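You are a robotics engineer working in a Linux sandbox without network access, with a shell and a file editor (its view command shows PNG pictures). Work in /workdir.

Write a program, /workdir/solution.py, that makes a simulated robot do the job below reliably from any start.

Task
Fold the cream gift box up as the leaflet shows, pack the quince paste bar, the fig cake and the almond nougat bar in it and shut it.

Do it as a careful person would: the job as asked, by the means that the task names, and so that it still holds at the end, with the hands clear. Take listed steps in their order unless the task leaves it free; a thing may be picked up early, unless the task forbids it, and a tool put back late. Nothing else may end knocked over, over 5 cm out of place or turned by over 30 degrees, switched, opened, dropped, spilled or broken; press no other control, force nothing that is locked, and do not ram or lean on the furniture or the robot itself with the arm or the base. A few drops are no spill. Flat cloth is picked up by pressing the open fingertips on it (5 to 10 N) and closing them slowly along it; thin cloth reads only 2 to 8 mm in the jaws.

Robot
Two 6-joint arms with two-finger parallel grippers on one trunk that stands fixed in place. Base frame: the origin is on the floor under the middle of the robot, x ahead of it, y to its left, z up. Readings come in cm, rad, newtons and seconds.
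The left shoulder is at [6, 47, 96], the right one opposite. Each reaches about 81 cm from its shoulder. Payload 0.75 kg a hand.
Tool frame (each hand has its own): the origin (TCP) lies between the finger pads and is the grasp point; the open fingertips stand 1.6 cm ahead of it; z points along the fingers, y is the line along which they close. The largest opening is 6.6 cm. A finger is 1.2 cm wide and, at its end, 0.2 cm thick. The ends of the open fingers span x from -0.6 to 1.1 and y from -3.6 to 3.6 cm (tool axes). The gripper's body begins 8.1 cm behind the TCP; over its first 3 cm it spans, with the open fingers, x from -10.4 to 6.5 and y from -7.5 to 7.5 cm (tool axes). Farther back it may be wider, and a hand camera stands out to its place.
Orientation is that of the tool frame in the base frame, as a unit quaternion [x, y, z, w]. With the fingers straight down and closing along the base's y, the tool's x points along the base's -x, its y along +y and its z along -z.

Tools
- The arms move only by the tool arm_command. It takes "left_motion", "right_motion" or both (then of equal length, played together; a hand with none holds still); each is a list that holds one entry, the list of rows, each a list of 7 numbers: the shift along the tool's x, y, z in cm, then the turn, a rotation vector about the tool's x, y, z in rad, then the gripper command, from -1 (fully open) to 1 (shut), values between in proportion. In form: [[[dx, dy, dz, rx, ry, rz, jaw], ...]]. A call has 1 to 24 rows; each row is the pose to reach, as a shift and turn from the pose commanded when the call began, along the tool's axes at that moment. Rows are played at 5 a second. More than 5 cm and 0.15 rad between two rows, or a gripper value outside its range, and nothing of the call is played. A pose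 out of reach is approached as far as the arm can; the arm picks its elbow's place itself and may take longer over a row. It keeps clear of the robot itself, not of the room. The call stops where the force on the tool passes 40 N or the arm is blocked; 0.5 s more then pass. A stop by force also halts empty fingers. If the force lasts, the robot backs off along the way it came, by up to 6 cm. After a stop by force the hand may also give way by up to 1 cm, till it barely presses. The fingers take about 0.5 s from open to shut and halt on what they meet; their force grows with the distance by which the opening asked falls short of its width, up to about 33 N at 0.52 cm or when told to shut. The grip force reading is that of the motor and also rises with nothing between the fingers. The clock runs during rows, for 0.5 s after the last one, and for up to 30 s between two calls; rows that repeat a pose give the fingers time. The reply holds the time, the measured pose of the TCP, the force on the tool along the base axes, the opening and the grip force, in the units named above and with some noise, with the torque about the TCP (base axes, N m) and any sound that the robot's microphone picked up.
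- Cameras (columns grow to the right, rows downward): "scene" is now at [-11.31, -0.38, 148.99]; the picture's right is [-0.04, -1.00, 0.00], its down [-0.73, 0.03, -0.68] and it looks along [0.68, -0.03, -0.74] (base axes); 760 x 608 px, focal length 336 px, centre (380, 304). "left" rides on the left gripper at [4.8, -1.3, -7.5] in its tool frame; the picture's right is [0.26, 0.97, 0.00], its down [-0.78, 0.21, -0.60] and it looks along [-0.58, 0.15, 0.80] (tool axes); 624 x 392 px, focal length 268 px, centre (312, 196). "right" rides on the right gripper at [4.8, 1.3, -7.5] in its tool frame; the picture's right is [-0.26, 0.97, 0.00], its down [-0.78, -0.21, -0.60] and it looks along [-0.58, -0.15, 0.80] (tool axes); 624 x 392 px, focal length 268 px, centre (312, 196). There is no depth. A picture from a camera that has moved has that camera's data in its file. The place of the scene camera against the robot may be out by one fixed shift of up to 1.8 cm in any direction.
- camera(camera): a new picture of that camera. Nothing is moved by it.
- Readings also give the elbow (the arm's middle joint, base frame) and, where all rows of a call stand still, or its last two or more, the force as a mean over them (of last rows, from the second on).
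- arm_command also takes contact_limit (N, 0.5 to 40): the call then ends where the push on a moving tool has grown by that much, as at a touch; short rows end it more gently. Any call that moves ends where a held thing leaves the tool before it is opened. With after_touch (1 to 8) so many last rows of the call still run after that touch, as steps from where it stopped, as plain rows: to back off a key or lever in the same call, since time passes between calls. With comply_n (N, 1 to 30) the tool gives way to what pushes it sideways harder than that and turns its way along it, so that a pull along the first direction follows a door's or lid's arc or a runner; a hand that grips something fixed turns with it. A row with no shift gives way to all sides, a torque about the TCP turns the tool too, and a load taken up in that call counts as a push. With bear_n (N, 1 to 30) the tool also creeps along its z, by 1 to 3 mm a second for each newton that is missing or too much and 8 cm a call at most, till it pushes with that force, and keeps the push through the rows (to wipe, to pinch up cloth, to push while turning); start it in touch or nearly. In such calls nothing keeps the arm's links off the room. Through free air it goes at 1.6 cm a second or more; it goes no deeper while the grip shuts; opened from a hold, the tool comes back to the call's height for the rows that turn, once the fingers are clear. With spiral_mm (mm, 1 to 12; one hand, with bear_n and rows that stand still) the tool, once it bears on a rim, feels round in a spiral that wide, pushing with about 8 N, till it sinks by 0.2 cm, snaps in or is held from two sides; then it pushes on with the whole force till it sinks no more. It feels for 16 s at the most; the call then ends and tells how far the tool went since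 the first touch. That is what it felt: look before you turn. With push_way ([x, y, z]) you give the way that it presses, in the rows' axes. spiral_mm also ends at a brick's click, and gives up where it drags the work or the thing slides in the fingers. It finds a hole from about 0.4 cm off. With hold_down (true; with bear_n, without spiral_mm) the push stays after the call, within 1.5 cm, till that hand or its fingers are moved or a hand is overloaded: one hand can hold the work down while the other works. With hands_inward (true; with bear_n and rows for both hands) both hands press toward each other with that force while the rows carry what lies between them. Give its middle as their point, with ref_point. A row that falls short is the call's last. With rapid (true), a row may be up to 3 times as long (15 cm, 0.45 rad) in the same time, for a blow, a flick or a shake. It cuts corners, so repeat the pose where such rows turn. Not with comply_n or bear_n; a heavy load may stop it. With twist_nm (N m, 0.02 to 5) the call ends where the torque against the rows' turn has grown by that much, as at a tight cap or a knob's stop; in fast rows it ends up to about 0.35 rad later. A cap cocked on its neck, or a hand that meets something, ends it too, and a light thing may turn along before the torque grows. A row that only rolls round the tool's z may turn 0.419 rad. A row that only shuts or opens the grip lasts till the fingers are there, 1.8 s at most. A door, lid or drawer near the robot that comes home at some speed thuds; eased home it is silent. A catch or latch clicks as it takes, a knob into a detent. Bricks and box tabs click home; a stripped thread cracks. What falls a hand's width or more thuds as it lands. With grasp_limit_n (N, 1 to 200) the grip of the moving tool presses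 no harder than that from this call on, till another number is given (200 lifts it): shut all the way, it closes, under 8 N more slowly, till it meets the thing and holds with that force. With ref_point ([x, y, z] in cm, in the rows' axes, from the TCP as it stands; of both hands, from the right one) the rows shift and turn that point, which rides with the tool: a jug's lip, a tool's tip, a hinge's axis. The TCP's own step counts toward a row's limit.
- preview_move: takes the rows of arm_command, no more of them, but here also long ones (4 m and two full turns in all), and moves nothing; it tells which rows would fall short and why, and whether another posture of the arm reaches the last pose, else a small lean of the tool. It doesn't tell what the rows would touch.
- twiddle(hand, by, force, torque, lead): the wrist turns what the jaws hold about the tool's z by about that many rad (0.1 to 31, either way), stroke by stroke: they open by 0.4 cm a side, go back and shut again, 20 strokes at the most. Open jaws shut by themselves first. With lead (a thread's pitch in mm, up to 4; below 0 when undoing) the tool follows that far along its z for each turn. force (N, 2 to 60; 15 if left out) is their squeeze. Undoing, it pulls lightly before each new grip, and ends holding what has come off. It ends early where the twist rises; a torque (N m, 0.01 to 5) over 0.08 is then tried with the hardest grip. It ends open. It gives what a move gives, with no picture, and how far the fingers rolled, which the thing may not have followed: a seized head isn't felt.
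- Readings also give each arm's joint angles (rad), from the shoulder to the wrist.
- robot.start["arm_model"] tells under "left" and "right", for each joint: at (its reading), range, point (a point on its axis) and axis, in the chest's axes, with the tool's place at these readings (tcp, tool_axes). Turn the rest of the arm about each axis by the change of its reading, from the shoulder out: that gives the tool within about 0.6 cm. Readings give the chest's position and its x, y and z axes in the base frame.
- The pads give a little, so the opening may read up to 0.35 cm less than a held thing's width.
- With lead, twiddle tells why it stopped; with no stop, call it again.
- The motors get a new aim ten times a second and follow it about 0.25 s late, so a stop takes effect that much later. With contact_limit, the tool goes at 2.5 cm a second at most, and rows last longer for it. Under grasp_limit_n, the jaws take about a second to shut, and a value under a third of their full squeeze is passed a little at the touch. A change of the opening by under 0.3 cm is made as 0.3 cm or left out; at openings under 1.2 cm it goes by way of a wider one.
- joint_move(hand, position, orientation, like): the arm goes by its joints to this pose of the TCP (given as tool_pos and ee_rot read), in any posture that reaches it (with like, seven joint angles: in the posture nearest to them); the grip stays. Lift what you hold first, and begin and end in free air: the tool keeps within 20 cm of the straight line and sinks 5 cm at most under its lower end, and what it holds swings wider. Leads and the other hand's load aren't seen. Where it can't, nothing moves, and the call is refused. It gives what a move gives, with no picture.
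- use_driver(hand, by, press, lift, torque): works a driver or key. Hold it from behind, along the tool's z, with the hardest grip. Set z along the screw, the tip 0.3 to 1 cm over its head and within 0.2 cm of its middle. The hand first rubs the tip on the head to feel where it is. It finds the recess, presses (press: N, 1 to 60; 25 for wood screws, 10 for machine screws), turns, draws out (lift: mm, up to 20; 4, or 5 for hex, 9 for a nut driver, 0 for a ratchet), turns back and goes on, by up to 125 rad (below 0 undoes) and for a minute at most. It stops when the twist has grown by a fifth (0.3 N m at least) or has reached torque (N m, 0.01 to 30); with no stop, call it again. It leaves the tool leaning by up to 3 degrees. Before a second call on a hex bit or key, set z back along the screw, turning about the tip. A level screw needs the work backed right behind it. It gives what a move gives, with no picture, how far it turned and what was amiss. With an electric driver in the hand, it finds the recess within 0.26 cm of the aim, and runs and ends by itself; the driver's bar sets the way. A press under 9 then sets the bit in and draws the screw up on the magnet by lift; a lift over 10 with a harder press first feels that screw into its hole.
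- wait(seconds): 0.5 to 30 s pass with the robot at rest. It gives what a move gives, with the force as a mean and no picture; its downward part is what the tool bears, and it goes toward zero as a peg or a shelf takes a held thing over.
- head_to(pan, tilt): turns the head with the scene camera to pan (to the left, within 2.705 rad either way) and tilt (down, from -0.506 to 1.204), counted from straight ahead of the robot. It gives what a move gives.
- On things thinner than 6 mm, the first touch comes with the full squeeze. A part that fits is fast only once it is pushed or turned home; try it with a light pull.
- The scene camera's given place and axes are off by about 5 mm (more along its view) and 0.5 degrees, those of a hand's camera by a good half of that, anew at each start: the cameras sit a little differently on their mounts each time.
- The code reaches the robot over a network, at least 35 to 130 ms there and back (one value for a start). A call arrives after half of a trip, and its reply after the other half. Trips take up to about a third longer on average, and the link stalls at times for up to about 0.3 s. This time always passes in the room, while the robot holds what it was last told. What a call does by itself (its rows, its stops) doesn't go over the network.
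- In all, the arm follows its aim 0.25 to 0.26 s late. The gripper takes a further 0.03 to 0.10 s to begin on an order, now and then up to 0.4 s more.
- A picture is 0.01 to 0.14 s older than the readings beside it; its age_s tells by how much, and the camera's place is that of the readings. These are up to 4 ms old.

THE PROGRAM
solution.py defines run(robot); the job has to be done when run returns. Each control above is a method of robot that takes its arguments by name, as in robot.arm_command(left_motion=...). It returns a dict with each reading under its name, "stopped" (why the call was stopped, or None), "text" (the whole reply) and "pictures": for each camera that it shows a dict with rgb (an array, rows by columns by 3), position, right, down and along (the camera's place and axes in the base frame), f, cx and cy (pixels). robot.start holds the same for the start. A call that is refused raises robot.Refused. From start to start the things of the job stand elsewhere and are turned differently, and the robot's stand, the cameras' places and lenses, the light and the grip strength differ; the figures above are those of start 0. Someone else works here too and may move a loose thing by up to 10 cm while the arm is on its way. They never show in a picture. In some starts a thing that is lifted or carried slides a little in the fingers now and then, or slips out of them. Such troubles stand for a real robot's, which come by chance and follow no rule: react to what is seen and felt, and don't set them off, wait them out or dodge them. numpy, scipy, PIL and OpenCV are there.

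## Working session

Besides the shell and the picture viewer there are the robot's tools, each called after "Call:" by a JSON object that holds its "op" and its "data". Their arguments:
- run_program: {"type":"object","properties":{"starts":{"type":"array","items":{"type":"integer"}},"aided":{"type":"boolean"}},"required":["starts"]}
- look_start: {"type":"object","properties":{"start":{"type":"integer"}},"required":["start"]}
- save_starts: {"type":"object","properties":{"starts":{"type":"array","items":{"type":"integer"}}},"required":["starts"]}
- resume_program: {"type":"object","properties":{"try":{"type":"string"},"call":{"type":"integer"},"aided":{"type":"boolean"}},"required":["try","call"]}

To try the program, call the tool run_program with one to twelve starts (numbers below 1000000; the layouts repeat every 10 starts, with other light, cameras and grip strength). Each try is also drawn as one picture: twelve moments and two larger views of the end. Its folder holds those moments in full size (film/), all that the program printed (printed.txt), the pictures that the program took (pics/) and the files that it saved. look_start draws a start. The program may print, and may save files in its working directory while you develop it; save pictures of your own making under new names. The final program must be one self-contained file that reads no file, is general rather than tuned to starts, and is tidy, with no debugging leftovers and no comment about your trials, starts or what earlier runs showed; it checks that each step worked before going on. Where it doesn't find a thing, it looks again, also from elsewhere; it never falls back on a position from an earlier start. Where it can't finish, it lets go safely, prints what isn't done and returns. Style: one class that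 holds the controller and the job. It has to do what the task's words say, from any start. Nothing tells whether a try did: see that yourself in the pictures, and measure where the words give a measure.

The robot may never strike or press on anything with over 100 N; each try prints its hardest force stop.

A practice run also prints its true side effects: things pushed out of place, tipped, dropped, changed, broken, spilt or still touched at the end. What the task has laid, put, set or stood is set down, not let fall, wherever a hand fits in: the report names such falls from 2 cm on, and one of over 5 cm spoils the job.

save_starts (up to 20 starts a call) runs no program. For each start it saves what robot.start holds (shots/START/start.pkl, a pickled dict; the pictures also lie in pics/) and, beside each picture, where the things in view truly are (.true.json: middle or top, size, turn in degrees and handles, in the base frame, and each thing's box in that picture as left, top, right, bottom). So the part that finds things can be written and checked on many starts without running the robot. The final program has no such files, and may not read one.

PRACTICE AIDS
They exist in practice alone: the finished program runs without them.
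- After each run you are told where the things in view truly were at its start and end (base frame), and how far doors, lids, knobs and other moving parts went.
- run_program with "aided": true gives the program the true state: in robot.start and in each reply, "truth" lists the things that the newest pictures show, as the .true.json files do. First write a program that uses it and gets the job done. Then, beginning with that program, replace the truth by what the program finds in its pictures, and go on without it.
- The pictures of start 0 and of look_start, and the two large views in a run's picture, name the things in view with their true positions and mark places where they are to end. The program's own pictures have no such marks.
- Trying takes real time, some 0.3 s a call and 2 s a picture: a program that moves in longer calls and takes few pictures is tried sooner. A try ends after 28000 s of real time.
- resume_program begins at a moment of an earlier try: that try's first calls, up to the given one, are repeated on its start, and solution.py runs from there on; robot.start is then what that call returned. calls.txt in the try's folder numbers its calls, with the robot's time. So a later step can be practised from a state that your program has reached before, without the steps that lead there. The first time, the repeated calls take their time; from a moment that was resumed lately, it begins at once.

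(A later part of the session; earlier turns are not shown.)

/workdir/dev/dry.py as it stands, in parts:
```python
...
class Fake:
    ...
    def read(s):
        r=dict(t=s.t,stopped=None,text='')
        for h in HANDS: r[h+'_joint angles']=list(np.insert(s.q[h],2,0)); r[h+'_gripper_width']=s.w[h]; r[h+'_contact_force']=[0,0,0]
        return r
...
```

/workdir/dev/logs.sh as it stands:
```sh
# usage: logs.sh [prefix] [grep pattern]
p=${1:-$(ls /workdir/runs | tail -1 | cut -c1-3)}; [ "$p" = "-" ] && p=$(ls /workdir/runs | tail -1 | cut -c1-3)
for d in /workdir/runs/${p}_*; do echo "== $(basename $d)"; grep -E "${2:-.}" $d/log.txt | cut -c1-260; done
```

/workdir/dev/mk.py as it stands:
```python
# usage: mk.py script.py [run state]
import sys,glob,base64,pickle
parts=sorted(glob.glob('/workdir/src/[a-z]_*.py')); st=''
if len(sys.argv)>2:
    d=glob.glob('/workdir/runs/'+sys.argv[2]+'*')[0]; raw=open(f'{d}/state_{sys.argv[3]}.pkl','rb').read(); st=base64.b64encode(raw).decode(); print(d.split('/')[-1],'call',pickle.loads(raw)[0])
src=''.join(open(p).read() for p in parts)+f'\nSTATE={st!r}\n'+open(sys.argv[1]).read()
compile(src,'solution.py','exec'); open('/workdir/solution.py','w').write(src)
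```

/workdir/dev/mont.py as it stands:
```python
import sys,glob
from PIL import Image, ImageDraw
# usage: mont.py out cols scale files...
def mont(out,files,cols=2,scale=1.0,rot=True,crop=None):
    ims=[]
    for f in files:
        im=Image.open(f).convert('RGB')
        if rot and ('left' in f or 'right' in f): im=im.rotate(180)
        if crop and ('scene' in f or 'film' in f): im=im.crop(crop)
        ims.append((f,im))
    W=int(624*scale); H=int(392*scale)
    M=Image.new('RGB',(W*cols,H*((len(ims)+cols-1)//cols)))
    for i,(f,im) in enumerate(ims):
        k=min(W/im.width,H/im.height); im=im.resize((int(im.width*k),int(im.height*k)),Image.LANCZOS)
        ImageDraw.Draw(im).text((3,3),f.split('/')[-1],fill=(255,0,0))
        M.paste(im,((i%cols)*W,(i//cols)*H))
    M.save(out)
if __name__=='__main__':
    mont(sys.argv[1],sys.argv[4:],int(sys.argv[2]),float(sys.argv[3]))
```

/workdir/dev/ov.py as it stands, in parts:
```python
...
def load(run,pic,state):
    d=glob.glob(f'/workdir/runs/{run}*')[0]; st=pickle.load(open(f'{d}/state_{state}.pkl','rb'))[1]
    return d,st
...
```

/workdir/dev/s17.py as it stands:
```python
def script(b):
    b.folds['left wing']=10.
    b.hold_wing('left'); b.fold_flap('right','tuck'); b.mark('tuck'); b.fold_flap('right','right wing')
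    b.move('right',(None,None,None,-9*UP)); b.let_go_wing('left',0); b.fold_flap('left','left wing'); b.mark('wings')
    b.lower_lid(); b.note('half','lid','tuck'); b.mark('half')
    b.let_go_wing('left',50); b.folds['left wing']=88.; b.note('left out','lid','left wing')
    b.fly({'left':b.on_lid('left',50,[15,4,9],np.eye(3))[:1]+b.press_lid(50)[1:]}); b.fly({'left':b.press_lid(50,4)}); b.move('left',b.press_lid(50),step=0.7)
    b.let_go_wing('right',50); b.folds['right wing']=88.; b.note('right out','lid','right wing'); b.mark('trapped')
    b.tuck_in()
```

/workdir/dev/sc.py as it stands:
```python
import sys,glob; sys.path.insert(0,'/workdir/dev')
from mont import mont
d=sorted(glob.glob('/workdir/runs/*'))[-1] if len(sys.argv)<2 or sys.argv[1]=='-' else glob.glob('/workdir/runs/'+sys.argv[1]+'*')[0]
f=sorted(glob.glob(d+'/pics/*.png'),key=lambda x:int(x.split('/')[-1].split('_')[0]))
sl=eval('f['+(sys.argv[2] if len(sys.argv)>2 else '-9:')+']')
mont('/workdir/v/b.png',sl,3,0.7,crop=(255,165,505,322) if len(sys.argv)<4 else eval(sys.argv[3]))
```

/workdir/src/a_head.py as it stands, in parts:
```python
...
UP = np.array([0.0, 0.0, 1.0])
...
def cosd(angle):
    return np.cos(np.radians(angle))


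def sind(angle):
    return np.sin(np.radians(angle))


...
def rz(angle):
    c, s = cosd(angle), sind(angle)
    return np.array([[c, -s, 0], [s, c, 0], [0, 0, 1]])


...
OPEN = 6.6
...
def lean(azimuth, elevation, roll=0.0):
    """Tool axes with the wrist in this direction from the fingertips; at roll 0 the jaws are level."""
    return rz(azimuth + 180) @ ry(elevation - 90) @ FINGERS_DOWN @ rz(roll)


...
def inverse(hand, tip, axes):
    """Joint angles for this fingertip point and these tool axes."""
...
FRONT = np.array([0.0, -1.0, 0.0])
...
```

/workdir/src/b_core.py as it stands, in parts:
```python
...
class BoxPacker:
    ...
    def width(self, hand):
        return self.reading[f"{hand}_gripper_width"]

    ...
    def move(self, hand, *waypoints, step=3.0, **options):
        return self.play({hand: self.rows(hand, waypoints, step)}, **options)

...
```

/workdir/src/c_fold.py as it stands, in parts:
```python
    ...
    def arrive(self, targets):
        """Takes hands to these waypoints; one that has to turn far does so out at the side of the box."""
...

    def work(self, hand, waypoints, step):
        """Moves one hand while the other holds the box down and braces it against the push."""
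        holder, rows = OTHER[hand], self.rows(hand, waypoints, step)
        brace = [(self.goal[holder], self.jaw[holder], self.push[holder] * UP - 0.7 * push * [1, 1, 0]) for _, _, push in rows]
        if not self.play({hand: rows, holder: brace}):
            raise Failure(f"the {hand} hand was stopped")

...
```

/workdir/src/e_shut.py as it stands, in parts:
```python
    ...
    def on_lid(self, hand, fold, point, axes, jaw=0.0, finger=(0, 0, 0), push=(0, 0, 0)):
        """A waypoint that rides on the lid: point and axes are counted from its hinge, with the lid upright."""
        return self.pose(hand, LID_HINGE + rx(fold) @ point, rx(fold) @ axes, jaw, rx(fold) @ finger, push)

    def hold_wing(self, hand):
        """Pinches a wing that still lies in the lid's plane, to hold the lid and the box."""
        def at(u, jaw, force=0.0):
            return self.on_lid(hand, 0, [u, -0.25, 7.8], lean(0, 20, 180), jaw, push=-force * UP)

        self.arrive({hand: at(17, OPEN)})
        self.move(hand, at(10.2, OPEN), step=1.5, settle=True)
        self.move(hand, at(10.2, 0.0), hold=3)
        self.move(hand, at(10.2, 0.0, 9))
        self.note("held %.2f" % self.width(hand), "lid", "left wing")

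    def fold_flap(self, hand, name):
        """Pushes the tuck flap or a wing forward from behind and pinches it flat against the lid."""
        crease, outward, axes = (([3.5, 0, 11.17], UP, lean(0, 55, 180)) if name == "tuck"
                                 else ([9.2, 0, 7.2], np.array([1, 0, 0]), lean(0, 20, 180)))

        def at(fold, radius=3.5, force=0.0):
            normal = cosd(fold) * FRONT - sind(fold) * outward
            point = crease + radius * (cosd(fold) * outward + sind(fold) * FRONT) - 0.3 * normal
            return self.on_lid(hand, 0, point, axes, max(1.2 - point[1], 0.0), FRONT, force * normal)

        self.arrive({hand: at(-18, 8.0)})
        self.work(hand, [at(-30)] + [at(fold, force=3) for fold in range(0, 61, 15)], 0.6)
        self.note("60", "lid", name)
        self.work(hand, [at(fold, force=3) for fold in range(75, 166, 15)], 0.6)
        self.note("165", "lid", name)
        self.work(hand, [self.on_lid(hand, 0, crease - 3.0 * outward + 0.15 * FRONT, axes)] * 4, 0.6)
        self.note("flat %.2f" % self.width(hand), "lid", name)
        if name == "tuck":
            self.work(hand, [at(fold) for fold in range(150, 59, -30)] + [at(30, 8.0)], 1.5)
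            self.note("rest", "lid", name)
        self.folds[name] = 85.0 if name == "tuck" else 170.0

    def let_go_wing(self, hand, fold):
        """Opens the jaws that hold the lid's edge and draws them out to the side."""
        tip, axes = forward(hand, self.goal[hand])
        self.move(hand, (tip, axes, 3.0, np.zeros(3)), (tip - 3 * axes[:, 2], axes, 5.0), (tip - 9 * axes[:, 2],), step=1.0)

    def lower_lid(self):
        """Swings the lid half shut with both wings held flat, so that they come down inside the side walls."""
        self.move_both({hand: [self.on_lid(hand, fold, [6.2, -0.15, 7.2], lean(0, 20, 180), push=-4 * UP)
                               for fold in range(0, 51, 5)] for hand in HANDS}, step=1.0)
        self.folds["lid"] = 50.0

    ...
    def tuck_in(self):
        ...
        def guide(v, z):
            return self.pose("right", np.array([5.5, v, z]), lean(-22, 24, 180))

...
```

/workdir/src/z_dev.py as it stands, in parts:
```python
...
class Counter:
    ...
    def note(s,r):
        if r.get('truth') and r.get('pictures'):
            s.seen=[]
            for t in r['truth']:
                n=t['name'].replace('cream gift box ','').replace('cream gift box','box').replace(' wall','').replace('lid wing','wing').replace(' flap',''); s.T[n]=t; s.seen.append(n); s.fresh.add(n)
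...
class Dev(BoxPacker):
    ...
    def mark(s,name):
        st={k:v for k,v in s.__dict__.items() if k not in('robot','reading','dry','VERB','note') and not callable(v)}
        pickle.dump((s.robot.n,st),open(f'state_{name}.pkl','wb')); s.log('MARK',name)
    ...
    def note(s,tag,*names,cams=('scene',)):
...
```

```bash
cd /workdir && cat > dev/scan.py <<'E'
import sys,glob
exec(open('/workdir/src/a_head.py').read())
np.set_printoptions(precision=2,suppress=True,linewidth=200)
def scan(point,azs,els,roll,cx=37.5):
    for az in azs:
        out=[]
        for el in els:
            try:
                q=inverse('right',np.array([cx,0,74])+rz(-90)@point,rz(-90)@lean(az,el,roll)); out.append('%5.2f,%4.2f,%5.2f'%(q[3],q[4],q[5]))
            except OutOfReach: out.append('      --        ')
        print('%4d'%az,' | '.join(out))
if __name__=='__main__':
    for r in (180,90,0):
        print(r); scan(np.array([5.5,-5,7.5]),(0,-10,-20,-30,-45,-60,-75,-90),(15,25,35,45,55),r)
E
python3 dev/scan.py; python3 -c "
import pickle;m=pickle.load(open('shots/7/start.pkl','rb'))['arm_model'];print([ (j['range']) for j in m['right']['joints']] if 'joints' in m['right'] else m['right'])"
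```

```text
180
   0  2.13,1.12, 0.29 |  2.03,0.90, 0.43 |  1.84,0.69, 0.66 |  1.49,0.53, 1.04 |  0.97,0.49, 1.59
 -10  2.42,1.11, 0.17 |  2.35,0.85, 0.29 |  2.17,0.60, 0.50 |  1.76,0.39, 0.95 |  0.99,0.35, 1.74
 -20  2.74,1.12, 0.08 |  2.69,0.83, 0.16 |  2.57,0.54, 0.30 |  2.18,0.27, 0.72 |  0.89,0.21, 2.02
 -30       --         |       --         |       --         |  2.91,0.20, 0.19 |  0.31,0.11, 2.79
 -45 -2.74,1.12,-0.08 | -2.70,0.83,-0.15 | -2.58,0.54,-0.30 | -2.18,0.27,-0.71 | -0.89,0.21,-2.02
 -60 -2.28,1.11,-0.23 | -2.19,0.87,-0.36 | -2.00,0.64,-0.58 | -1.61,0.46,-1.01 | -0.99,0.42,-1.66
 -75 -1.87,1.16,-0.41 | -1.75,0.97,-0.55 | -1.57,0.80,-0.77 | -1.29,0.67,-1.08 | -0.92,0.63,-1.47
 -90 -1.54,1.28,-0.58 | -1.42,1.13,-0.70 | -1.27,1.00,-0.86 | -1.07,0.89,-1.08 | -0.82,0.84,-1.34
90
   0  2.12,1.11,-1.27 |  2.01,0.89,-1.12 |  1.82,0.68,-0.89 |  1.46,0.53,-0.50 |  0.95,0.50, 0.04
 -10  2.41,1.10,-1.38 |  2.33,0.84,-1.26 |  2.15,0.59,-1.04 |  1.72,0.39,-0.58 |  0.96,0.36, 0.20
 -20  2.72,1.11,-1.48 |  2.67,0.82,-1.40 |  2.55,0.52,-1.25 |  2.12,0.27,-0.80 |  0.86,0.23, 0.48
 -30       --         |       --         |       --         |  2.85,0.19,-1.34 |  0.32,0.13, 1.20
 -45 -2.75,1.11,-1.65 | -2.71,0.82,-1.73 | -2.59,0.52,-1.87 | -2.18,0.26,-2.30 | -0.84,0.21, 2.63
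 -60 -2.29,1.11,-1.80 | -2.20,0.86,-1.93 | -2.01,0.63,-2.16 | -1.61,0.45,-2.59 |       --        
 -75 -1.87,1.16,-1.98 | -1.76,0.97,-2.12 | -1.58,0.79,-2.34 | -1.29,0.67,-2.66 |       --        
 -90 -1.54,1.28,-2.15 | -1.43,1.13,-2.27 | -1.28,0.99,-2.43 | -1.07,0.89,-2.65 | -0.82,0.83,-2.91
0
   0  2.13,1.11,-2.84 |  2.02,0.88,-2.69 |  1.82,0.68,-2.45 |  1.46,0.53,-2.05 |  0.94,0.50,-1.51
 -10       --         |  2.34,0.83,-2.83 |  2.15,0.58,-2.61 |  1.71,0.39,-2.13 |  0.94,0.36,-1.34
 -20       --         |       --         |  2.56,0.51,-2.82 |  2.11,0.26,-2.35 |  0.81,0.23,-1.04
 -30       --         |       --         |       --         |  2.88,0.17,-2.93 |  0.25,0.14,-0.30
 -45       --         |       --         | -2.56,0.51, 2.82 | -2.12,0.26, 2.35 | -0.81,0.23, 1.03
 -60 -2.27,1.10, 2.90 | -2.18,0.85, 2.76 | -1.98,0.62, 2.52 | -1.57,0.45, 2.08 | -0.95,0.43, 1.43
 -75 -1.86,1.15, 2.72 | -1.75,0.96, 2.57 | -1.56,0.79, 2.35 | -1.27,0.67, 2.03 | -0.90,0.63, 1.63
 -90 -1.54,1.28, 2.55 | -1.42,1.13, 2.43 | -1.27,0.99, 2.26 | -1.06,0.89, 2.04 | -0.81,0.84, 1.78
{'at': [0.8786, 0.12793, 0.0, 1.43728, 0.00052, 1.59087, 0.87424], 'range': [[-3.05433, 3.05433], [-1.81514, 1.22173], [0.0, 0.0], [0.03491, 3.10669], [-3.05433, 3.05433], [-1.8326, 2.19911], [-3.05433, 3.05433]], 'point': [[6.0, -47.0, -4.81], [6.0, -47.0, 0.0], [6.0, -47.0, 0.0], [12.21, -39.51, 28.99], [24.98, -24.11, 29.1], [31.36, -16.41, 29.16], [31.26, -16.53, 18.69]], 'axis': [[0.0, 0.0, 1.0], [-0.7698, 0.6383, 0.0], [0.0, 0.0, 0.0], [-0.7698, 0.6383, 0.0], [0.6383, 0.7698, 0.0055], [-0.7698, 0.6383, 0.0006], [-0.0097, -0.0108, -0.9999]], 'slides': [False, False, False, False, False, False, False], 'tcp': [31.18, -16.63, 9.19], 'tool_axes': [[-1.0, -0.0035, 0.0089], [-0.0036, 0.9999, -0.0108], [-0.0089,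 -0.0108, -0.9999]]}
```

```bash
cd /workdir && sed -i 's/lean(-22, 24, 180)/lean(-17, 25, 180)/' src/e_shut.py && python3 dev/mk.py dev/s17.py 053 packed && PARKED=2 python3 dev/dry.py | tail -7
```

```text
053_start7 call 402
#479 tuck_in 3 L.f+|lid:-0.5@2 L.f-|lid:-0.4@2 L.f+|tuck:-0.2@2 R.d405|platform:0.3@1
#483 tuck_in 11 R.f+|tuck:-0.8@9 R.f-|tuck:-0.8@10 R.f+|right wing:-0.2@10 R.f+|lid:0.8@10
#487 tuck_in 10 R.f-|tuck:-0.8@1 L.f+|lid:-0.9@3 L.f+|tuck:-1.0@9 R.f+|tuck:-0.5@1 L.f-|lid:-0.9@9 R.f+|right wing:-0.3@1
#491 tuck_in 6 R.f+|tuck:0.4@1 R.rail|platform:0.6@1 R.d405|platform:0.3@5
#492 tuck_in 12 L.f-|lid:-1.3@5 L.f+|tuck:-1.3@5 L.f-|tuck:-0.6@7 L.f+|lid:-0.1@1 R.d405|platform:0.3@1 L.f-|left wing:-0.1@7
#496 tuck_in/withdraw 10 L.f-|lid:-1.3@1 L.f+|tuck:-1.2@1 L.f-|tuck:-0.6@1 L.f-|left wing:-0.1@1 L.rail|lid:0.2@1 L.f+|lid:0.3@1
dry ok, calls 97 time 95
```

Call:
{"op": "resume_program", "data": {"try": "053_start7", "call": 402, "aided": true}}

```text
start 7: the program ran to its end; ended at 772 s after 59 calls; force stops 0; side effects: gift front is still touched; gift right side is still touched; gift right dust is still touched; picture: runs/054_start7/film.png
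truly, at the start (base frame, cm): cream gift box middle [37.3, -10.1, 74.1], turned -60.0 degrees; quince paste bar middle [36.7, 33.9, 75.0], turned -105.0 degrees; cream gift box inside top [37.6, -9.9, 74.3], turned -60.0 degrees; fig cake middle [46.9, 31.6, 75.0], turned 27.0 degrees; almond nougat bar middle [30.0, -37.5, 75.0], turned -171.0 degrees; cream gift box left inner wall middle [27.8, 6.3, 74.1], turned to 0.0 degrees (shut 90.0, open 0.0); cream gift box left wall top middle [29.3, 3.8, 74.1], turned to 0.0 degrees (shut 90.0, open 0.0); cream gift box left back ear middle [38.2, 4.9, 74.1], turned to 0.0 degrees (shut 90.0, open 0.0); cream gift box front wall middle [30.1, -14.3, 74.1], turned to 0.0 degrees (shut 90.0, open 0.0); cream gift box left outer wall middle [30.8, 1.2, 74.1], turned to -0.0 degrees (shut 90.0, open 0.0); cream gift box right front ear middle [36.4, -25.0, 74.1], turned to -0.0 degrees (shut 90.0, open 0.0); cream gift box left lid wing middle [46.2, 8.0, 74.1], turned to 0.0 degrees (shut 90.0, open 0.0); cream gift box right outer wall middle [43.8, -21.3, 74.1], turned to -0.0 degrees (shut 90.0, open 0.0); cream gift box left front ear middle [23.9, -3.4, 74.1], turned to -0.0 degrees (shut 90.0, open 0.0); cream gift box right wall top middle [45.3, -23.9, 74.1], turned to 0.0 degrees (shut 90.0, open 0.0); cream gift box back wall middle [44.6, -5.8, 74.1], turned to -0.0 degrees (shut 90.0, open 0.0)
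truly, at the end (base frame, cm): cream gift box middle [23.8, 4.9, 74.2], turned -93.0 degrees; quince paste bar middle [25.5, 10.4, 75.4], turned 172.0 degrees; cream gift box inside top [24.2, 4.9, 74.3], turned -93.0 degrees; fig cake middle [24.4, 5.4, 75.4], turned -6.0 degrees; almond nougat bar middle [24.0, -0.2, 75.4], turned 175.0 degrees; cream gift box right lid wing middle [26.2, -6.1, 84.6], turned to 30.1 degrees (shut 90.0, open 0.0); cream gift box right wall top middle [23.3, -5.1, 79.5], turned to 82.5 degrees (shut 90.0, open 0.0); cream gift box right inner wall middle [23.3, -4.7, 76.9], turned to 96.7 degrees (shut 90.0, open 0.0); cream gift box right outer wall middle [23.3, -5.4, 76.8], turned to 89.5 degrees (shut 90.0, open 0.0); cream gift box tuck flap middle [25.3, 4.9, 92.3], turned to 0.0 degrees (shut 90.0, open 0.0); cream gift box lid middle [27.7, 4.8, 84.8], turned to 16.2 degrees (shut 90.0, open 0.0); cream gift box left lid wing middle [27.8, 15.8, 84.8], turned to 11.2 degrees (shut 90.0, open 0.0); cream gift box back wall middle [29.4, 4.7, 76.8], turned to 91.5 degrees (shut 90.0, open 0.0); cream gift box front wall middle [18.0, 5.2, 76.8], turned to 89.9 degrees (shut 90.0, open 0.0); cream gift box left wall top middle [24.2, 14.9, 79.5], turned to 80.4 degrees (shut 90.0, open 0.0); cream gift box left inner wall middle [24.2, 14.6, 77.0], turned to 98.7 degrees (shut 90.0, open 0.0)
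truly, parts that move: cream gift box left inner wall turns from 90 (shut) to 0 (open) degrees: 0 at the start, 0 to 98.7 on the way, 98.7 at the end; cream gift box left wall top turns from 90 (shut) to 0 (open) degrees: 0 at the start, 0 to 80.4 on the way, 80.4 at the end; cream gift box left back ear turns from 90 (shut) to 0 (open) degrees: 0 at the start, 0 to 0 on the way, 0 at the end; cream gift box front wall turns from 90 (shut) to 0 (open) degrees: 0 at the start, 0 to 89.9 on the way, 89.9 at the end; cream gift box left outer wall turns from 90 (shut) to 0 (open) degrees: -0 at the start, -0 to 89.6 on the way, 89.6 at the end; cream gift box right front ear turns from 90 (shut) to 0 (open) degrees: -0 at the start, -0 to -0 on the way, -0 at the end; cream gift box left lid wing turns from 90 (shut) to 0 (open) degrees: 0 at the start, 0 to 23 on the way, 11.2 at the end; cream gift box right outer wall turns from 90 (shut) to 0 (open) degrees: -0 at the start, -0 to 89.6 on the way, 89.5 at the end
```

```bash
cd /workdir && sh dev/logs.sh
```

```text
== 054_start7
#409 687s    held 0.18 lid:1 Lwing:0 box [38.4, 0.3, 74.1] -91.0 F [-1 -4 11] [0 2 0]
#414 700s    60 lid:1 tuck:6 box [36.3, 1.9, 74.1] -105.0 F [-1 -4 11] [-6  8  2]
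#416 703s    165 lid:2 tuck:1 box [36.3, 1.9, 74.2] -105.0 F [ 0  2 11] [ 6 -6  1]
#418 704s    flat 0.00 lid:2 tuck:1 box [36.3, 1.9, 74.2] -105.0 F [ 0 -2 11] [-5  6 -4]
#420 707s    rest lid:2 tuck:1 box [35.7, 2.6, 74.2] -110.0 F [-1  0 10] [-1  1 -3]
#420 707s MARK tuck
#425 717s    60 lid:1 Rwing:-1 box [35.8, 2.5, 74.2] -109.0 F [ 0 -1 10] [ 0  2 -5]
#427 720s    165 lid:1 Rwing:-1 box [35.8, 2.5, 74.1] -109.0 F [ 0  0 10] [ 4 -5  4]
#429 722s    flat 0.00 lid:1 Rwing:-1 box [35.8, 2.5, 74.2] -109.0 F [-1 -2 11] [-5  6 -6]
#434 731s    60 lid:6 Lwing:16 box [33.5, 0.4, 74.1] -103.0 F [ 1  7 -5] [-1  1  0]
#436 734s    165 lid:5 Lwing:11 box [33.0, -0.1, 74.1] -102.0 F [-4 -5  1] [-2  3  0]
#438 736s    flat 0.00 lid:5 Lwing:11 box [33.0, -0.1, 74.1] -102.0 F [ 3  6 -6] [ 1 -2  3]
#438 736s MARK wings
#440 739s    half lid:13 tuck:1 box [29.9, -0.4, 74.1] -95.0 F [0 2 4] [-1  2  3]
#440 739s MARK half
#442 741s    left out lid:7 Lwing:11 box [28.4, -0.7, 74.1] -91.0 F [ 2  4 -7] [0 2 3]
#447 751s    right out lid:5 Rwing:2 box [27.4, -0.8, 74.1] -98.0 F [1 2 0] [-2  3 -8]
#447 751s MARK trapped
#452 758s    57 lid:20 tuck:-1 Lwing:11 Rwing:22 box [26.1, 1.8, 74.2] -107.0 F [0 0 2] [6 1 5]
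#454 761s    guided lid:11 tuck:0 box [25.9, 3.3, 74.1] -101.0 F [0 0 2] [ 4 -3  4]
#456 764s    in lid:16 tuck:0 box [25.5, 3.6, 74.1] -99.0 F [0 2 3] [-1  0  4]
#459 769s    home lid:20 tuck:0 box [23.8, 4.9, 74.2] -93.0 F [0 0 3] [-3  4 -7]
#461 772s    free lid:16 tuck:0 Lwing:11 Rwing:30 box [23.8, 4.9, 74.2] -93.0 F [ 5  5 -2] [-3  4 -5]
```

```bash
cd /workdir && python3 dev/sc.py - 0:9 "(220,120,540,380)"
```

```text
(no output)
```

View /workdir/v/b.png

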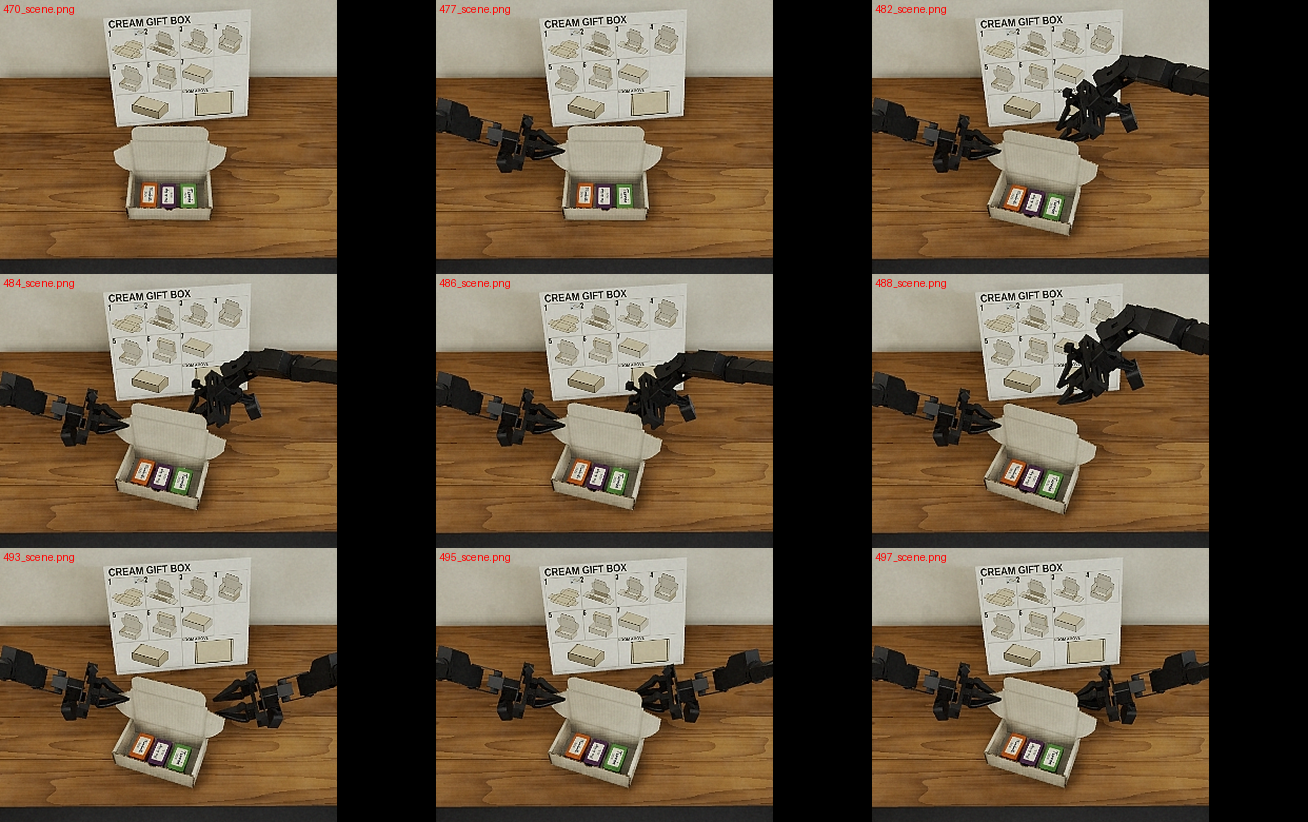

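```bash
cd /workdir && cat dev/hand.py | head -30 && python3 - <<'E'
import re
s=open('src/e_shut.py').read()
s=s.replace('''return self.on_lid(hand, 0, [u, -0.25, 7.8], lean(0, 20, 180), jaw, push=-force * UP)''','''return self.on_lid(hand, 0, [u, -0.15, 5.4], lean(0, 15, 180), jaw, push=-force * UP)''')
s=s.replace("at(10.2,","at(6.0,").replace("at(6.0, 0.0, 9)","at(6.0, 0.0, 12)")
s=s.replace("([3.5, 0, 11.17], UP, lean(0, 55, 180))","([-2.5, 0, 11.17], UP, lean(0, 62, 180))")
s=s.replace("def at(fold, radius=3.5, force=0.0):","def at(fold, radius=3.6, force=0.0):")
s=s.replace('''        self.work(hand, [at(-30)] + [at(fold, force=3) for fold in range(0, 61, 15)], 0.6)
        self.note("60", "lid", name)
        self.work(hand, [at(fold, force=3) for fold in range(75, 166, 15)], 0.6)
''','''        force = 6 if name == "tuck" else 4
        self.work(hand, [at(-30), at(-5)] + [at(fold, force=force) for fold in range(0, 31, 15)], 0.6)
        self.note("30", "lid", name)
        self.work(hand, [at(fold, force=force) for fold in range(45, 76, 15)], 0.6)
        self.note("75", "lid", name)
        self.work(hand, [at(fold, force=force) for fold in range(90, 121, 15)], 0.6)
        self.note("120", "lid", name)
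        self.work(hand, [at(fold, force=3) for fold in range(135, 166, 15)], 0.6)
''')
open('src/e_shut.py','w').write(s)
E
cat > dev/s18.py <<'E'
def script(b):
    b.folds['left wing']=10.; b.VERB=True
    b.hold_wing('left'); b.fold_flap('right','tuck'); b.mark('tuck'); b.fold_flap('right','right wing'); b.mark('rwing')
E
python3 dev/mk.py dev/s18.py 053 packed && PARKED=2 ONLY='JOINT|d405|rail|cam|R\..*L\.|L\..*R\.' python3 dev/dry.py | tail -17
```

```text
# shape of a hand in its tool frame (convex parts), clearances and drawings; needs a_head names in globals
import numpy as np, itertools, functools
from scipy.spatial import ConvexHull
def boxpts(x,y,z): return np.array(list(itertools.product(x,y,z)),float)
@functools.lru_cache(None)
def parts(jaw,side=1):
    out={}
    for s in (-1,1):
        out['f%s'%('+' if s>0 else '-')]=np.concatenate([boxpts((-0.16,0.88),(s*jaw/2,s*(jaw/2+0.2)),(1.6,)),boxpts((-2.0,2.3),(s*jaw/2,s*(jaw/2+2.2)),(-4.6,)),boxpts((-1.8,2.0),(s*jaw/2,s*(jaw/2+2.8)),(-8.1,))])
    out['rail']=boxpts((-2.8,2.5),(-7.5,7.5),(-8.1,-10.5))
    out['cam']=np.concatenate([boxpts((4.0,6.5),(side*0.2,side*2.4),(-7.2,-9)),boxpts((2,),(0,side*1.5),(-9,-10.5))])
    out['d405']=np.concatenate([boxpts((-10.4,-6),(-2.3,2.3),(-9.5,-14)),boxpts((-2.5,),(-2,2),(-9.5,-12))])
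    out['body']=boxpts((-2.8,2.5),(-3.5,3.5),(-10.5,-22))
    res={}
    for n,P in out.items():
        H=ConvexHull(P); E=set()
        for s in H.simplices: E|={tuple(sorted(p)) for p in itertools.combinations(s,2)}
        S=np.concatenate([np.linspace(P[a],P[b],max(2,int(np.linalg.norm(P[a]-P[b])/0.8))) for a,b in E])
        res[n]=(P,np.unique(H.equations.round(6),axis=0),S)
    return res
def panel_grid(outline):
    lo,hi=outline.min(0),outline.max(0); g=np.array([(u,v,0.15) for u in np.arange(lo[0],hi[0],0.5) for v in np.arange(lo[1],hi[1],0.5)])
    c=np.float32(outline[:,:2]); g=g[[cv2.pointPolygonTest(c,(float(p[0]),float(p[1])),False)>0 for p in g]]
    return np.concatenate([g.reshape(-1,3),outline]+[np.linspace(a,b,int(np.linalg.norm(a-b)/0.3)+2) for a,b in zip(outline,np.roll(outline,1,0))])
GRID={n:panel_grid(p[3]) for n,p in PANELS.items()}
def sdist(eq,pts): return (pts@eq[:,:3].T+eq[:,3]).max(1).min()
def clearances(hands,origin,yaw,folds,far=66):
    out={}; fr=panel_frames(folds); W={n:origin+(g@fr[n][0].T+fr[n][1])@rz(yaw).T for n,g in GRID.items()}
    world={}
    for h,(tip,R,jaw) in hands.items():
053_start7 call 402
#423 fold_flap 6 R.rail|tuck:0.5@5
#427 fold_flap 6 R.rail|tuck:-0.9@5 R.d405|tuck:-0.8@5
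#431 fold_flap 4 R.rail|tuck:-0.6@1 R.d405|tuck:-0.5@1
#435 fold_flap 11 R.rail|tuck:-0.0@1 R.d405|tuck:0.2@1
dry ok, calls 59 time 51
```

Call:
{"op": "resume_program", "data": {"try": "053_start7", "call": 402, "aided": true}}

```text
start 7: the program ran to its end; ended at 729 s after 35 calls; force stops 0; side effects: gift lid is still touched; gift right dust is still touched; gift left dust is still touched; picture: runs/055_start7/film.png
truly, at the start (base frame, cm): cream gift box middle [37.3, -10.1, 74.1], turned -60.0 degrees; quince paste bar middle [36.7, 33.9, 75.0], turned -105.0 degrees; cream gift box inside top [37.6, -9.9, 74.3], turned -60.0 degrees; fig cake middle [46.9, 31.6, 75.0], turned 27.0 degrees; almond nougat bar middle [30.0, -37.5, 75.0], turned -171.0 degrees; cream gift box left inner wall middle [27.8, 6.3, 74.1], turned to 0.0 degrees (shut 90.0, open 0.0); cream gift box left wall top middle [29.3, 3.8, 74.1], turned to 0.0 degrees (shut 90.0, open 0.0); cream gift box left back ear middle [38.2, 4.9, 74.1], turned to 0.0 degrees (shut 90.0, open 0.0); cream gift box front wall middle [30.1, -14.3, 74.1], turned to 0.0 degrees (shut 90.0, open 0.0); cream gift box left outer wall middle [30.8, 1.2, 74.1], turned to -0.0 degrees (shut 90.0, open 0.0); cream gift box right front ear middle [36.4, -25.0, 74.1], turned to -0.0 degrees (shut 90.0, open 0.0); cream gift box left lid wing middle [46.2, 8.0, 74.1], turned to 0.0 degrees (shut 90.0, open 0.0); cream gift box right outer wall middle [43.8, -21.3, 74.1], turned to -0.0 degrees (shut 90.0, open 0.0); cream gift box left front ear middle [23.9, -3.4, 74.1], turned to -0.0 degrees (shut 90.0, open 0.0); cream gift box right wall top middle [45.3, -23.9, 74.1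], turned to 0.0 degrees (shut 90.0, open 0.0); cream gift box back wall middle [44.6, -5.8, 74.1], turned to -0.0 degrees (shut 90.0, open 0.0)
truly, at the end (base frame, cm): cream gift box middle [38.7, 0.4, 74.1], turned -91.0 degrees; quince paste bar middle [39.2, 5.8, 75.3], turned 178.0 degrees; cream gift box inside top [39.1, 0.4, 74.3], turned -91.0 degrees; fig cake middle [38.8, 0.7, 75.3], turned 0.0 degrees; almond nougat bar middle [38.8, -4.7, 75.3], turned 179.0 degrees; cream gift box right lid wing middle [43.9, -7.0, 85.2], turned to 172.0 degrees (shut 90.0, open 0.0); cream gift box left lid wing middle [44.2, 11.4, 85.2], turned to 8.7 degrees (shut 90.0, open 0.0); cream gift box lid middle [44.3, 0.3, 85.0], turned to -0.2 degrees (shut 90.0, open 0.0); cream gift box left wall top middle [38.8, 10.4, 79.5], turned to 80.4 degrees (shut 90.0, open 0.0); cream gift box right wall top middle [38.5, -9.7, 79.5], turned to 80.8 degrees (shut 90.0, open 0.0); cream gift box tuck flap middle [43.5, 0.3, 92.8], turned to 17.2 degrees (shut 90.0, open 0.0); cream gift box left inner wall middle [38.8, 10.0, 77.0], turned to 98.7 degrees (shut 90.0, open 0.0); cream gift box left outer wall middle [38.8, 10.7, 76.8], turned to 89.6 degrees (shut 90.0, open 0.0); cream gift box back wall middle [44.4, 0.3, 76.8], turned to 90.9 degrees (shut 90.0, open 0.0); cream gift box right inner wall middle [38.5, -9.3, 77.0], turned to 98.3 degrees (shut 90.0, open 0.0); cream gift box right outer wall middle [38.5, -10.0, 76.8], turned to 89.5 degrees (shut 90.0, open 0.0)
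truly, parts that move: cream gift box left inner wall turns from 90 (shut) to 0 (open) degrees: 0 at the start, 0 to 98.7 on the way, 98.7 at the end; cream gift box left wall top turns from 90 (shut) to 0 (open) degrees: 0 at the start, 0 to 80.4 on the way, 80.4 at the end; cream gift box left back ear turns from 90 (shut) to 0 (open) degrees: 0 at the start, 0 to 0 on the way, 0 at the end; cream gift box front wall turns from 90 (shut) to 0 (open) degrees: 0 at the start, 0 to 89.4 on the way, 89.4 at the end; cream gift box left outer wall turns from 90 (shut) to 0 (open) degrees: -0 at the start, -0 to 89.6 on the way, 89.6 at the end; cream gift box right front ear turns from 90 (shut) to 0 (open) degrees: -0 at the start, -0 to -0 on the way, -0 at the end; cream gift box left lid wing turns from 90 (shut) to 0 (open) degrees: 0 at the start, 0 to 17.8 on the way, 8.7 at the end; cream gift box right outer wall turns from 90 (shut) to 0 (open) degrees: -0 at the start, -0 to 89.5 on the way, 89.5 at the end
```

```bash
cd /workdir && sh dev/logs.sh; python3 dev/sc.py - 1:10 "(220,120,540,380)"
```

```text
== 055_start7
#409 688s    held 0.18 lid:0 Lwing:9 box [38.4, 0.3, 74.1] -91.0 F [-2 -4 15] [0 2 0]
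#413 701s       w goal [-2.5   5.63 19.87] err [ 0.33  0.3  -0.67] rot [-0.4 -0.4 -0.5] push [ 0. -5. -3.] F [-12.  15.   3.] holder err [ 0.14  0.01 -0.26] [-4. -7. 14.]
#414 701s    30 lid:5 tuck:23 box [38.5, 0.3, 74.2] -92.0 F [-4 -6 14] [-11  14   3]
#415 703s       w goal [-2.5   4.7  17.82] err [0.48 1.16 1.06] rot [ 0.7  1.1 -2.1] push [ 0. -2. -6.] F [-8. 11. 10.] holder err [ 0.23 -0.24 -0.32] [-3. -4. 16.]
#416 703s    75 lid:9 tuck:24 box [38.5, 0.4, 74.2] -93.0 F [-2 -4 16] [-7 10 10]
#417 705s       w goal [-2.5   4.77 15.06] err [0.87 1.91 1.44] rot [ 0.5  1.1 -3.1] push [ 0.  3. -5.] F [ 2.  2. 20.] holder err [ 0.2  -0.42 -0.43] [-3. -7. 16.]
#418 705s    120 lid:12 tuck:23 box [38.6, 0.4, 74.2] -93.0 F [-3 -7 15] [ 1  1 19]
#419 707s       w goal [-2.5   5.79 13.2 ] err [0.43 1.74 3.48] rot [ 1.9  2.7 -2.2] push [ 0.  3. -1.] F [ 19. -14.  23.] holder err [-0.09  0.47 -0.24] [ 2.  4. 14.]
#420 707s    165 lid:2 tuck:37 box [38.7, 0.6, 74.2] -92.0 F [ 2  3 14] [ 19 -13  23]
#421 709s       w goal [-2.5   5.65 13.6 ] err [-0.03  1.2   3.07] rot [ 1.8  2.7 -1.1] push [0. 0. 0.] F [ 4. -1. 13.] holder err [-0.52  0.84 -0.33] [-1.  5. 12.]
#422 709s    flat 0.00 lid:2 tuck:38 box [39.0, 0.9, 74.3] -91.0 tilt 1 F [-1  5 11] [ 4  0 12]
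#423 712s       w goal [-2.5   4.53 23.68] err [-0.02  0.02 -0.64] rot [-0.2 -0.2 -0.2] push [0. 0. 0.] F [-1.  1. -5.] holder err [ 0.22 -0.   -0.39] [ 2. -0. 13.]
#424 712s    rest lid:2 tuck:17 box [38.5, 0.5, 74.1] -93.0 F [ 2  0 13] [-1  1 -5]
#424 712s MARK tuck
#428 721s       w goal [12.47  5.63 12.63] err [ 0.06 -0.18  0.01] rot [-0.2 -0.   0.3] push [-2. -3.  0.] F [-1. 10. -6.] holder err [ 0.15  0.14 -0.36] [ 0.  2. 13.]
#429 721s    30 lid:1 Rwing:21 box [38.5, 0.5, 74.1] -93.0 F [ 0  1 12] [-1 10 -6]
#430 723s       w goal [10.42  4.7  12.63] err [0.03 0.04 0.41] rot [0.2 0.2 0.1] push [-4. -1.  0.] F [ 6. -3.  2.] holder err [ 0.15  0.14 -0.36] [-0.  2. 11.]
#431 723s    75 lid:1 Rwing:70 box [38.4, 0.5, 74.1] -94.0 F [ 0  2 11] [ 5 -3  2]
#432 725s       w goal [ 7.66  4.77 12.63] err [-0.07  0.05  0.32] rot [-0.1  0.3 -0.1] push [-3.  2.  0.] F [ 6. -6.  4.] holder err [ 0.15  0.14 -0.37] [ 2.  6. 11.]
#433 725s    120 lid:1 Rwing:127 box [38.5, 0.5, 74.1] -94.0 F [ 1  5 11] [ 5 -6  3]
#434 727s       w goal [ 5.8   5.79 12.63] err [0.38 0.41 0.24] rot [ 0.1  0.1 -0.6] push [-1.  3.  0.] F [ 5. -8.  4.] holder err [ 0.15  0.13 -0.35] [ 1.  3. 13.]
#435 727s    165 lid:0 Rwing:172 box [38.6, 0.4, 74.1] -92.0 F [ 1  3 12] [ 5 -8  4]
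#436 728s       w goal [ 6.2   5.65 12.63] err [-0.04  0.16  0.22] rot [ 0.8 -0.   0.2] push [0. 0. 0.] F [-8.  9. -0.] holder err [-0.01  0.27 -0.45] [ 1.  3. 14.]
#437 728s    flat 0.59 lid:0 Rwing:172 box [38.7, 0.4, 74.1] -91.0 F [ 0  2 13] [-8  9  0]
#437 728s MARK rwing
```

View /workdir/v/b.png

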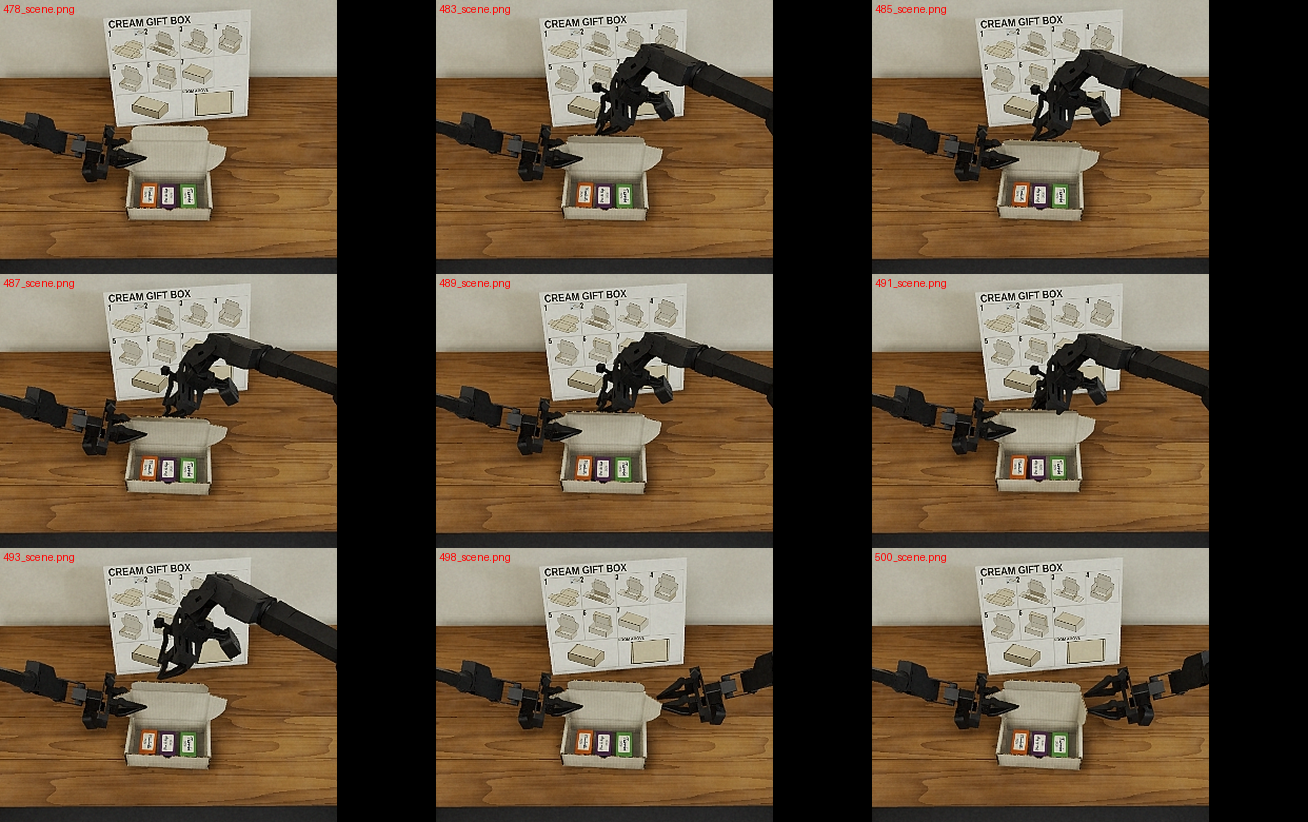

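```bash
cd /workdir && python3 - <<'E'
s=open('src/c_fold.py').read()
s=s.replace('def work(self, hand, waypoints, step):','def work(self, hand, waypoints, step, share=0.7):')
s=s.replace('''        """Moves one hand while the other holds the box down and braces it against the push."""''','''        """Moves one hand while the other holds the box down and takes this share of the push."""''')
s=s.replace("self.push[holder] * UP - 0.7 * push * [1, 1, 0]) for _, _, push in rows]","self.push[holder] * UP - share * push * [1, 1, 0])\n                 for _, _, push in rows]")
open('src/c_fold.py','w').write(s)
s=open('src/e_shut.py').read()
a=s.index('    def hold_wing'); b=s.index('    def let_go_wing')
s=s[:a]+'''    def hold_lid(self, hand):
        """Pinches the upright lid from the side, across a wing that still lies in its plane."""
        def at(u, jaw, force=0.0):
            return self.on_lid(hand, 0, [u, -0.15, 7.6], lean(0, 12, 180), jaw, push=-force * UP)

        self.arrive({hand: at(17, OPEN)})
        self.move(hand, at(6.5, OPEN), step=1.5, settle=True)
        self.move(hand, at(6.5, 0.0), hold=3)
        self.move(hand, at(6.5, 0.0, 12))
        self.note("held %.2f" % self.width(hand), "lid", "left wing")

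    def on_flap(self, hand, crease, outward, axes, fold, radius, force=0.0):
        """The waypoint with the front finger on the back of a flap of the lid, and the other one behind the lid."""
        normal = cosd(fold) * FRONT - sind(fold) * outward
        point = crease + radius * (cosd(fold) * outward + sind(fold) * FRONT) - 0.3 * normal
        return self.on_lid(hand, 0, point, axes, np.clip(1.2 - point[1], 0, OPEN), FRONT, force * normal)

    def fold_tuck(self, hand):
        """Pushes the tuck flap forward from behind and squeezes it against the lid."""
        def at(fold, radius, force=0.0):
            return self.on_flap(hand, np.array([-2.5, -0.3, 11.17]), UP, lean(0, 62, 180), fold, radius, force)

        self.arrive({hand: at(-20, 8.0)})
        self.work(hand, [at(-30, 4.6), at(-10, 4.3)] + [at(fold, 4.4, 8) for fold in range(0, 31, 15)], 0.5, 1.3)
        self.note("30", "lid", "tuck")
        self.work(hand, [at(fold, 4.3, 7) for fold in range(45, 76, 15)], 0.5, 1.3)
        self.note("75", "lid", "tuck")
        self.work(hand, [at(fold, 4.0, 7) for fold in range(90, 121, 15)], 0.5)
        self.note("120", "lid", "tuck")
        self.work(hand, [at(fold, 3.6, 4) for fold in range(135, 166, 15)], 0.6, 0)
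        self.note("165", "lid", "tuck")
        self.work(hand, [(*at(172, 3.2)[:2], 0.0, np.zeros(3))] * 5, 0.6)
        self.note("flat %.2f" % self.width(hand), "lid", "tuck")
        self.work(hand, [at(fold, 3.8) for fold in range(150, 59, -30)] + [at(30, 8.0)], 1.5)
        self.folds["tuck"] = 85.0
        self.note("rest", "lid", "tuck")

    def fold_wing(self, hand):
        """Pushes a wing forward from behind and keeps it pinched flat against the lid."""
        def at(fold, radius=3.6, force=0.0):
            return self.on_flap(hand, np.array([9.2, 0, 7.2]), np.array([1, 0, 0]), lean(0, 20, 180), fold, radius, force)

        self.arrive({hand: at(-18, 8.0)})
        self.work(hand, [at(-30), at(-5)] + [at(fold, force=4) for fold in range(0, 166, 15)], 0.7)
        self.work(hand, [(*at(178, 3.0)[:2], 0.0, np.zeros(3))] * 4, 0.6)
        self.folds[f"{hand} wing"] = 172.0
        self.note("flat %.2f" % self.width(hand), "lid", f"{hand} wing", "tuck")

'''+s[b:]
open('src/e_shut.py','w').write(s)
E
cat > dev/s18.py <<'E'
def script(b):
    b.folds['left wing']=10.; b.VERB=True
    b.hold_lid('left'); b.fold_tuck('right'); b.mark('tuck'); b.VERB=False; b.fold_wing('right')
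    b.move('right',(None,None,None,-12*UP)); b.let_go_wing('left',0); b.fold_wing('left'); b.mark('wings')
    b.lower_lid(); b.note('half','lid','tuck'); b.mark('half')
E
sed -i 's/push=-4 \* UP)$/push=-8 * UP)/' src/e_shut.py; sed -i 's/self.move(hand, (tip, axes, 3.0, np.zeros(3)), (tip - 3 \* axes\[:, 2\], axes, 5.0), (tip - 9 \* axes\[:, 2\],), step=1.0)/self.move(hand, (tip, axes, 3.0, np.zeros(3)), (tip - 3 * axes[:, 2], axes, 5.0), (tip - 10 * axes[:, 2],), step=1.0)/' src/e_shut.py
python3 dev/mk.py dev/s18.py 053 packed && PARKED=2 ONLY='JOINT|d405|rail|cam|R\..*L\.|L\..*R\.' python3 dev/dry.py | tail -17
```

```text
053_start7 call 402
#423 fold_tuck 9 R.rail|tuck:0.3@8 R.d405|tuck:0.6@8
#427 fold_tuck 6 R.rail|tuck:-0.9@5 R.d405|tuck:-0.8@5
#431 fold_tuck 5 R.rail|tuck:-0.7@1 R.d405|tuck:-0.6@1
#435 fold_tuck 11 R.rail|tuck:-0.1@1 R.d405|tuck:0.1@1
dry ok, calls 58 time 67
```

Call:
{"op": "resume_program", "data": {"try": "053_start7", "call": 402, "aided": true}}

```text
start 7: the program ran to its end; ended at 745 s after 38 calls; force stops 0; side effects: gift lid is still touched; gift right dust is still touched; gift left dust is still touched; picture: runs/056_start7/film.png
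truly, at the start (base frame, cm): cream gift box middle [37.3, -10.1, 74.1], turned -60.0 degrees; quince paste bar middle [36.7, 33.9, 75.0], turned -105.0 degrees; cream gift box inside top [37.6, -9.9, 74.3], turned -60.0 degrees; fig cake middle [46.9, 31.6, 75.0], turned 27.0 degrees; almond nougat bar middle [30.0, -37.5, 75.0], turned -171.0 degrees; cream gift box left inner wall middle [27.8, 6.3, 74.1], turned to 0.0 degrees (shut 90.0, open 0.0); cream gift box left wall top middle [29.3, 3.8, 74.1], turned to 0.0 degrees (shut 90.0, open 0.0); cream gift box left back ear middle [38.2, 4.9, 74.1], turned to 0.0 degrees (shut 90.0, open 0.0); cream gift box front wall middle [30.1, -14.3, 74.1], turned to 0.0 degrees (shut 90.0, open 0.0); cream gift box left outer wall middle [30.8, 1.2, 74.1], turned to -0.0 degrees (shut 90.0, open 0.0); cream gift box right front ear middle [36.4, -25.0, 74.1], turned to -0.0 degrees (shut 90.0, open 0.0); cream gift box left lid wing middle [46.2, 8.0, 74.1], turned to 0.0 degrees (shut 90.0, open 0.0); cream gift box right outer wall middle [43.8, -21.3, 74.1], turned to -0.0 degrees (shut 90.0, open 0.0); cream gift box left front ear middle [23.9, -3.4, 74.1], turned to -0.0 degrees (shut 90.0, open 0.0); cream gift box right wall top middle [45.3, -23.9, 74.1], turned to 0.0 degrees (shut 90.0, open 0.0); cream gift box back wall middle [44.6, -5.8, 74.1], turned to -0.0 degrees (shut 90.0, open 0.0)
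truly, at the end (base frame, cm): cream gift box middle [38.6, 0.3, 74.1], turned -93.0 degrees; quince paste bar middle [39.2, 5.7, 75.3], turned 177.0 degrees; cream gift box inside top [39.0, 0.3, 74.3], turned -93.0 degrees; fig cake middle [38.6, 0.6, 75.3], turned -2.0 degrees; almond nougat bar middle [38.5, -4.7, 75.3], turned 178.0 degrees; cream gift box right lid wing middle [39.1, -7.0, 82.6], turned to 172.0 degrees (shut 90.0, open 0.0); cream gift box left lid wing middle [39.8, 7.6, 82.6], turned to 172.0 degrees (shut 90.0, open 0.0); cream gift box right wall top middle [38.1, -9.7, 79.5], turned to 80.8 degrees (shut 90.0, open 0.0); cream gift box left wall top middle [39.1, 10.3, 79.5], turned to 80.4 degrees (shut 90.0, open 0.0); cream gift box right inner wall middle [38.1, -9.3, 77.0], turned to 98.3 degrees (shut 90.0, open 0.0); cream gift box left inner wall middle [39.1, 10.0, 77.0], turned to 98.7 degrees (shut 90.0, open 0.0); cream gift box right outer wall middle [38.1, -10.0, 76.8], turned to 89.5 degrees (shut 90.0, open 0.0); cream gift box left outer wall middle [39.1, 10.7, 76.8], turned to 89.6 degrees (shut 90.0, open 0.0); cream gift box lid middle [39.7, 0.3, 82.8], turned to 52.0 degrees (shut 90.0, open 0.0); cream gift box tuck flap middle [33.2, 0.6, 85.0], turned to 63.9 degrees (shut 90.0, open 0.0); cream gift box front wall middle [32.8, 0.6, 76.8], turned to 89.5 degrees (shut 90.0, open 0.0)
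truly, parts that move: cream gift box left inner wall turns from 90 (shut) to 0 (open) degrees: 0 at the start, 0 to 98.7 on the way, 98.7 at the end; cream gift box left wall top turns from 90 (shut) to 0 (open) degrees: 0 at the start, 0 to 80.4 on the way, 80.4 at the end; cream gift box left back ear turns from 90 (shut) to 0 (open) degrees: 0 at the start, 0 to 0 on the way, 0 at the end; cream gift box front wall turns from 90 (shut) to 0 (open) degrees: 0 at the start, 0 to 89.5 on the way, 89.5 at the end; cream gift box left outer wall turns from 90 (shut) to 0 (open) degrees: -0 at the start, -0 to 89.6 on the way, 89.6 at the end; cream gift box right front ear turns from 90 (shut) to 0 (open) degrees: -0 at the start, -0 to -0 on the way, -0 at the end; cream gift box left lid wing turns from 90 (shut) to 0 (open) degrees: 0 at the start, 0 to 172 on the way, 172 at the end; cream gift box right outer wall turns from 90 (shut) to 0 (open) degrees: -0 at the start, -0 to 89.5 on the way, 89.5 at the end
```

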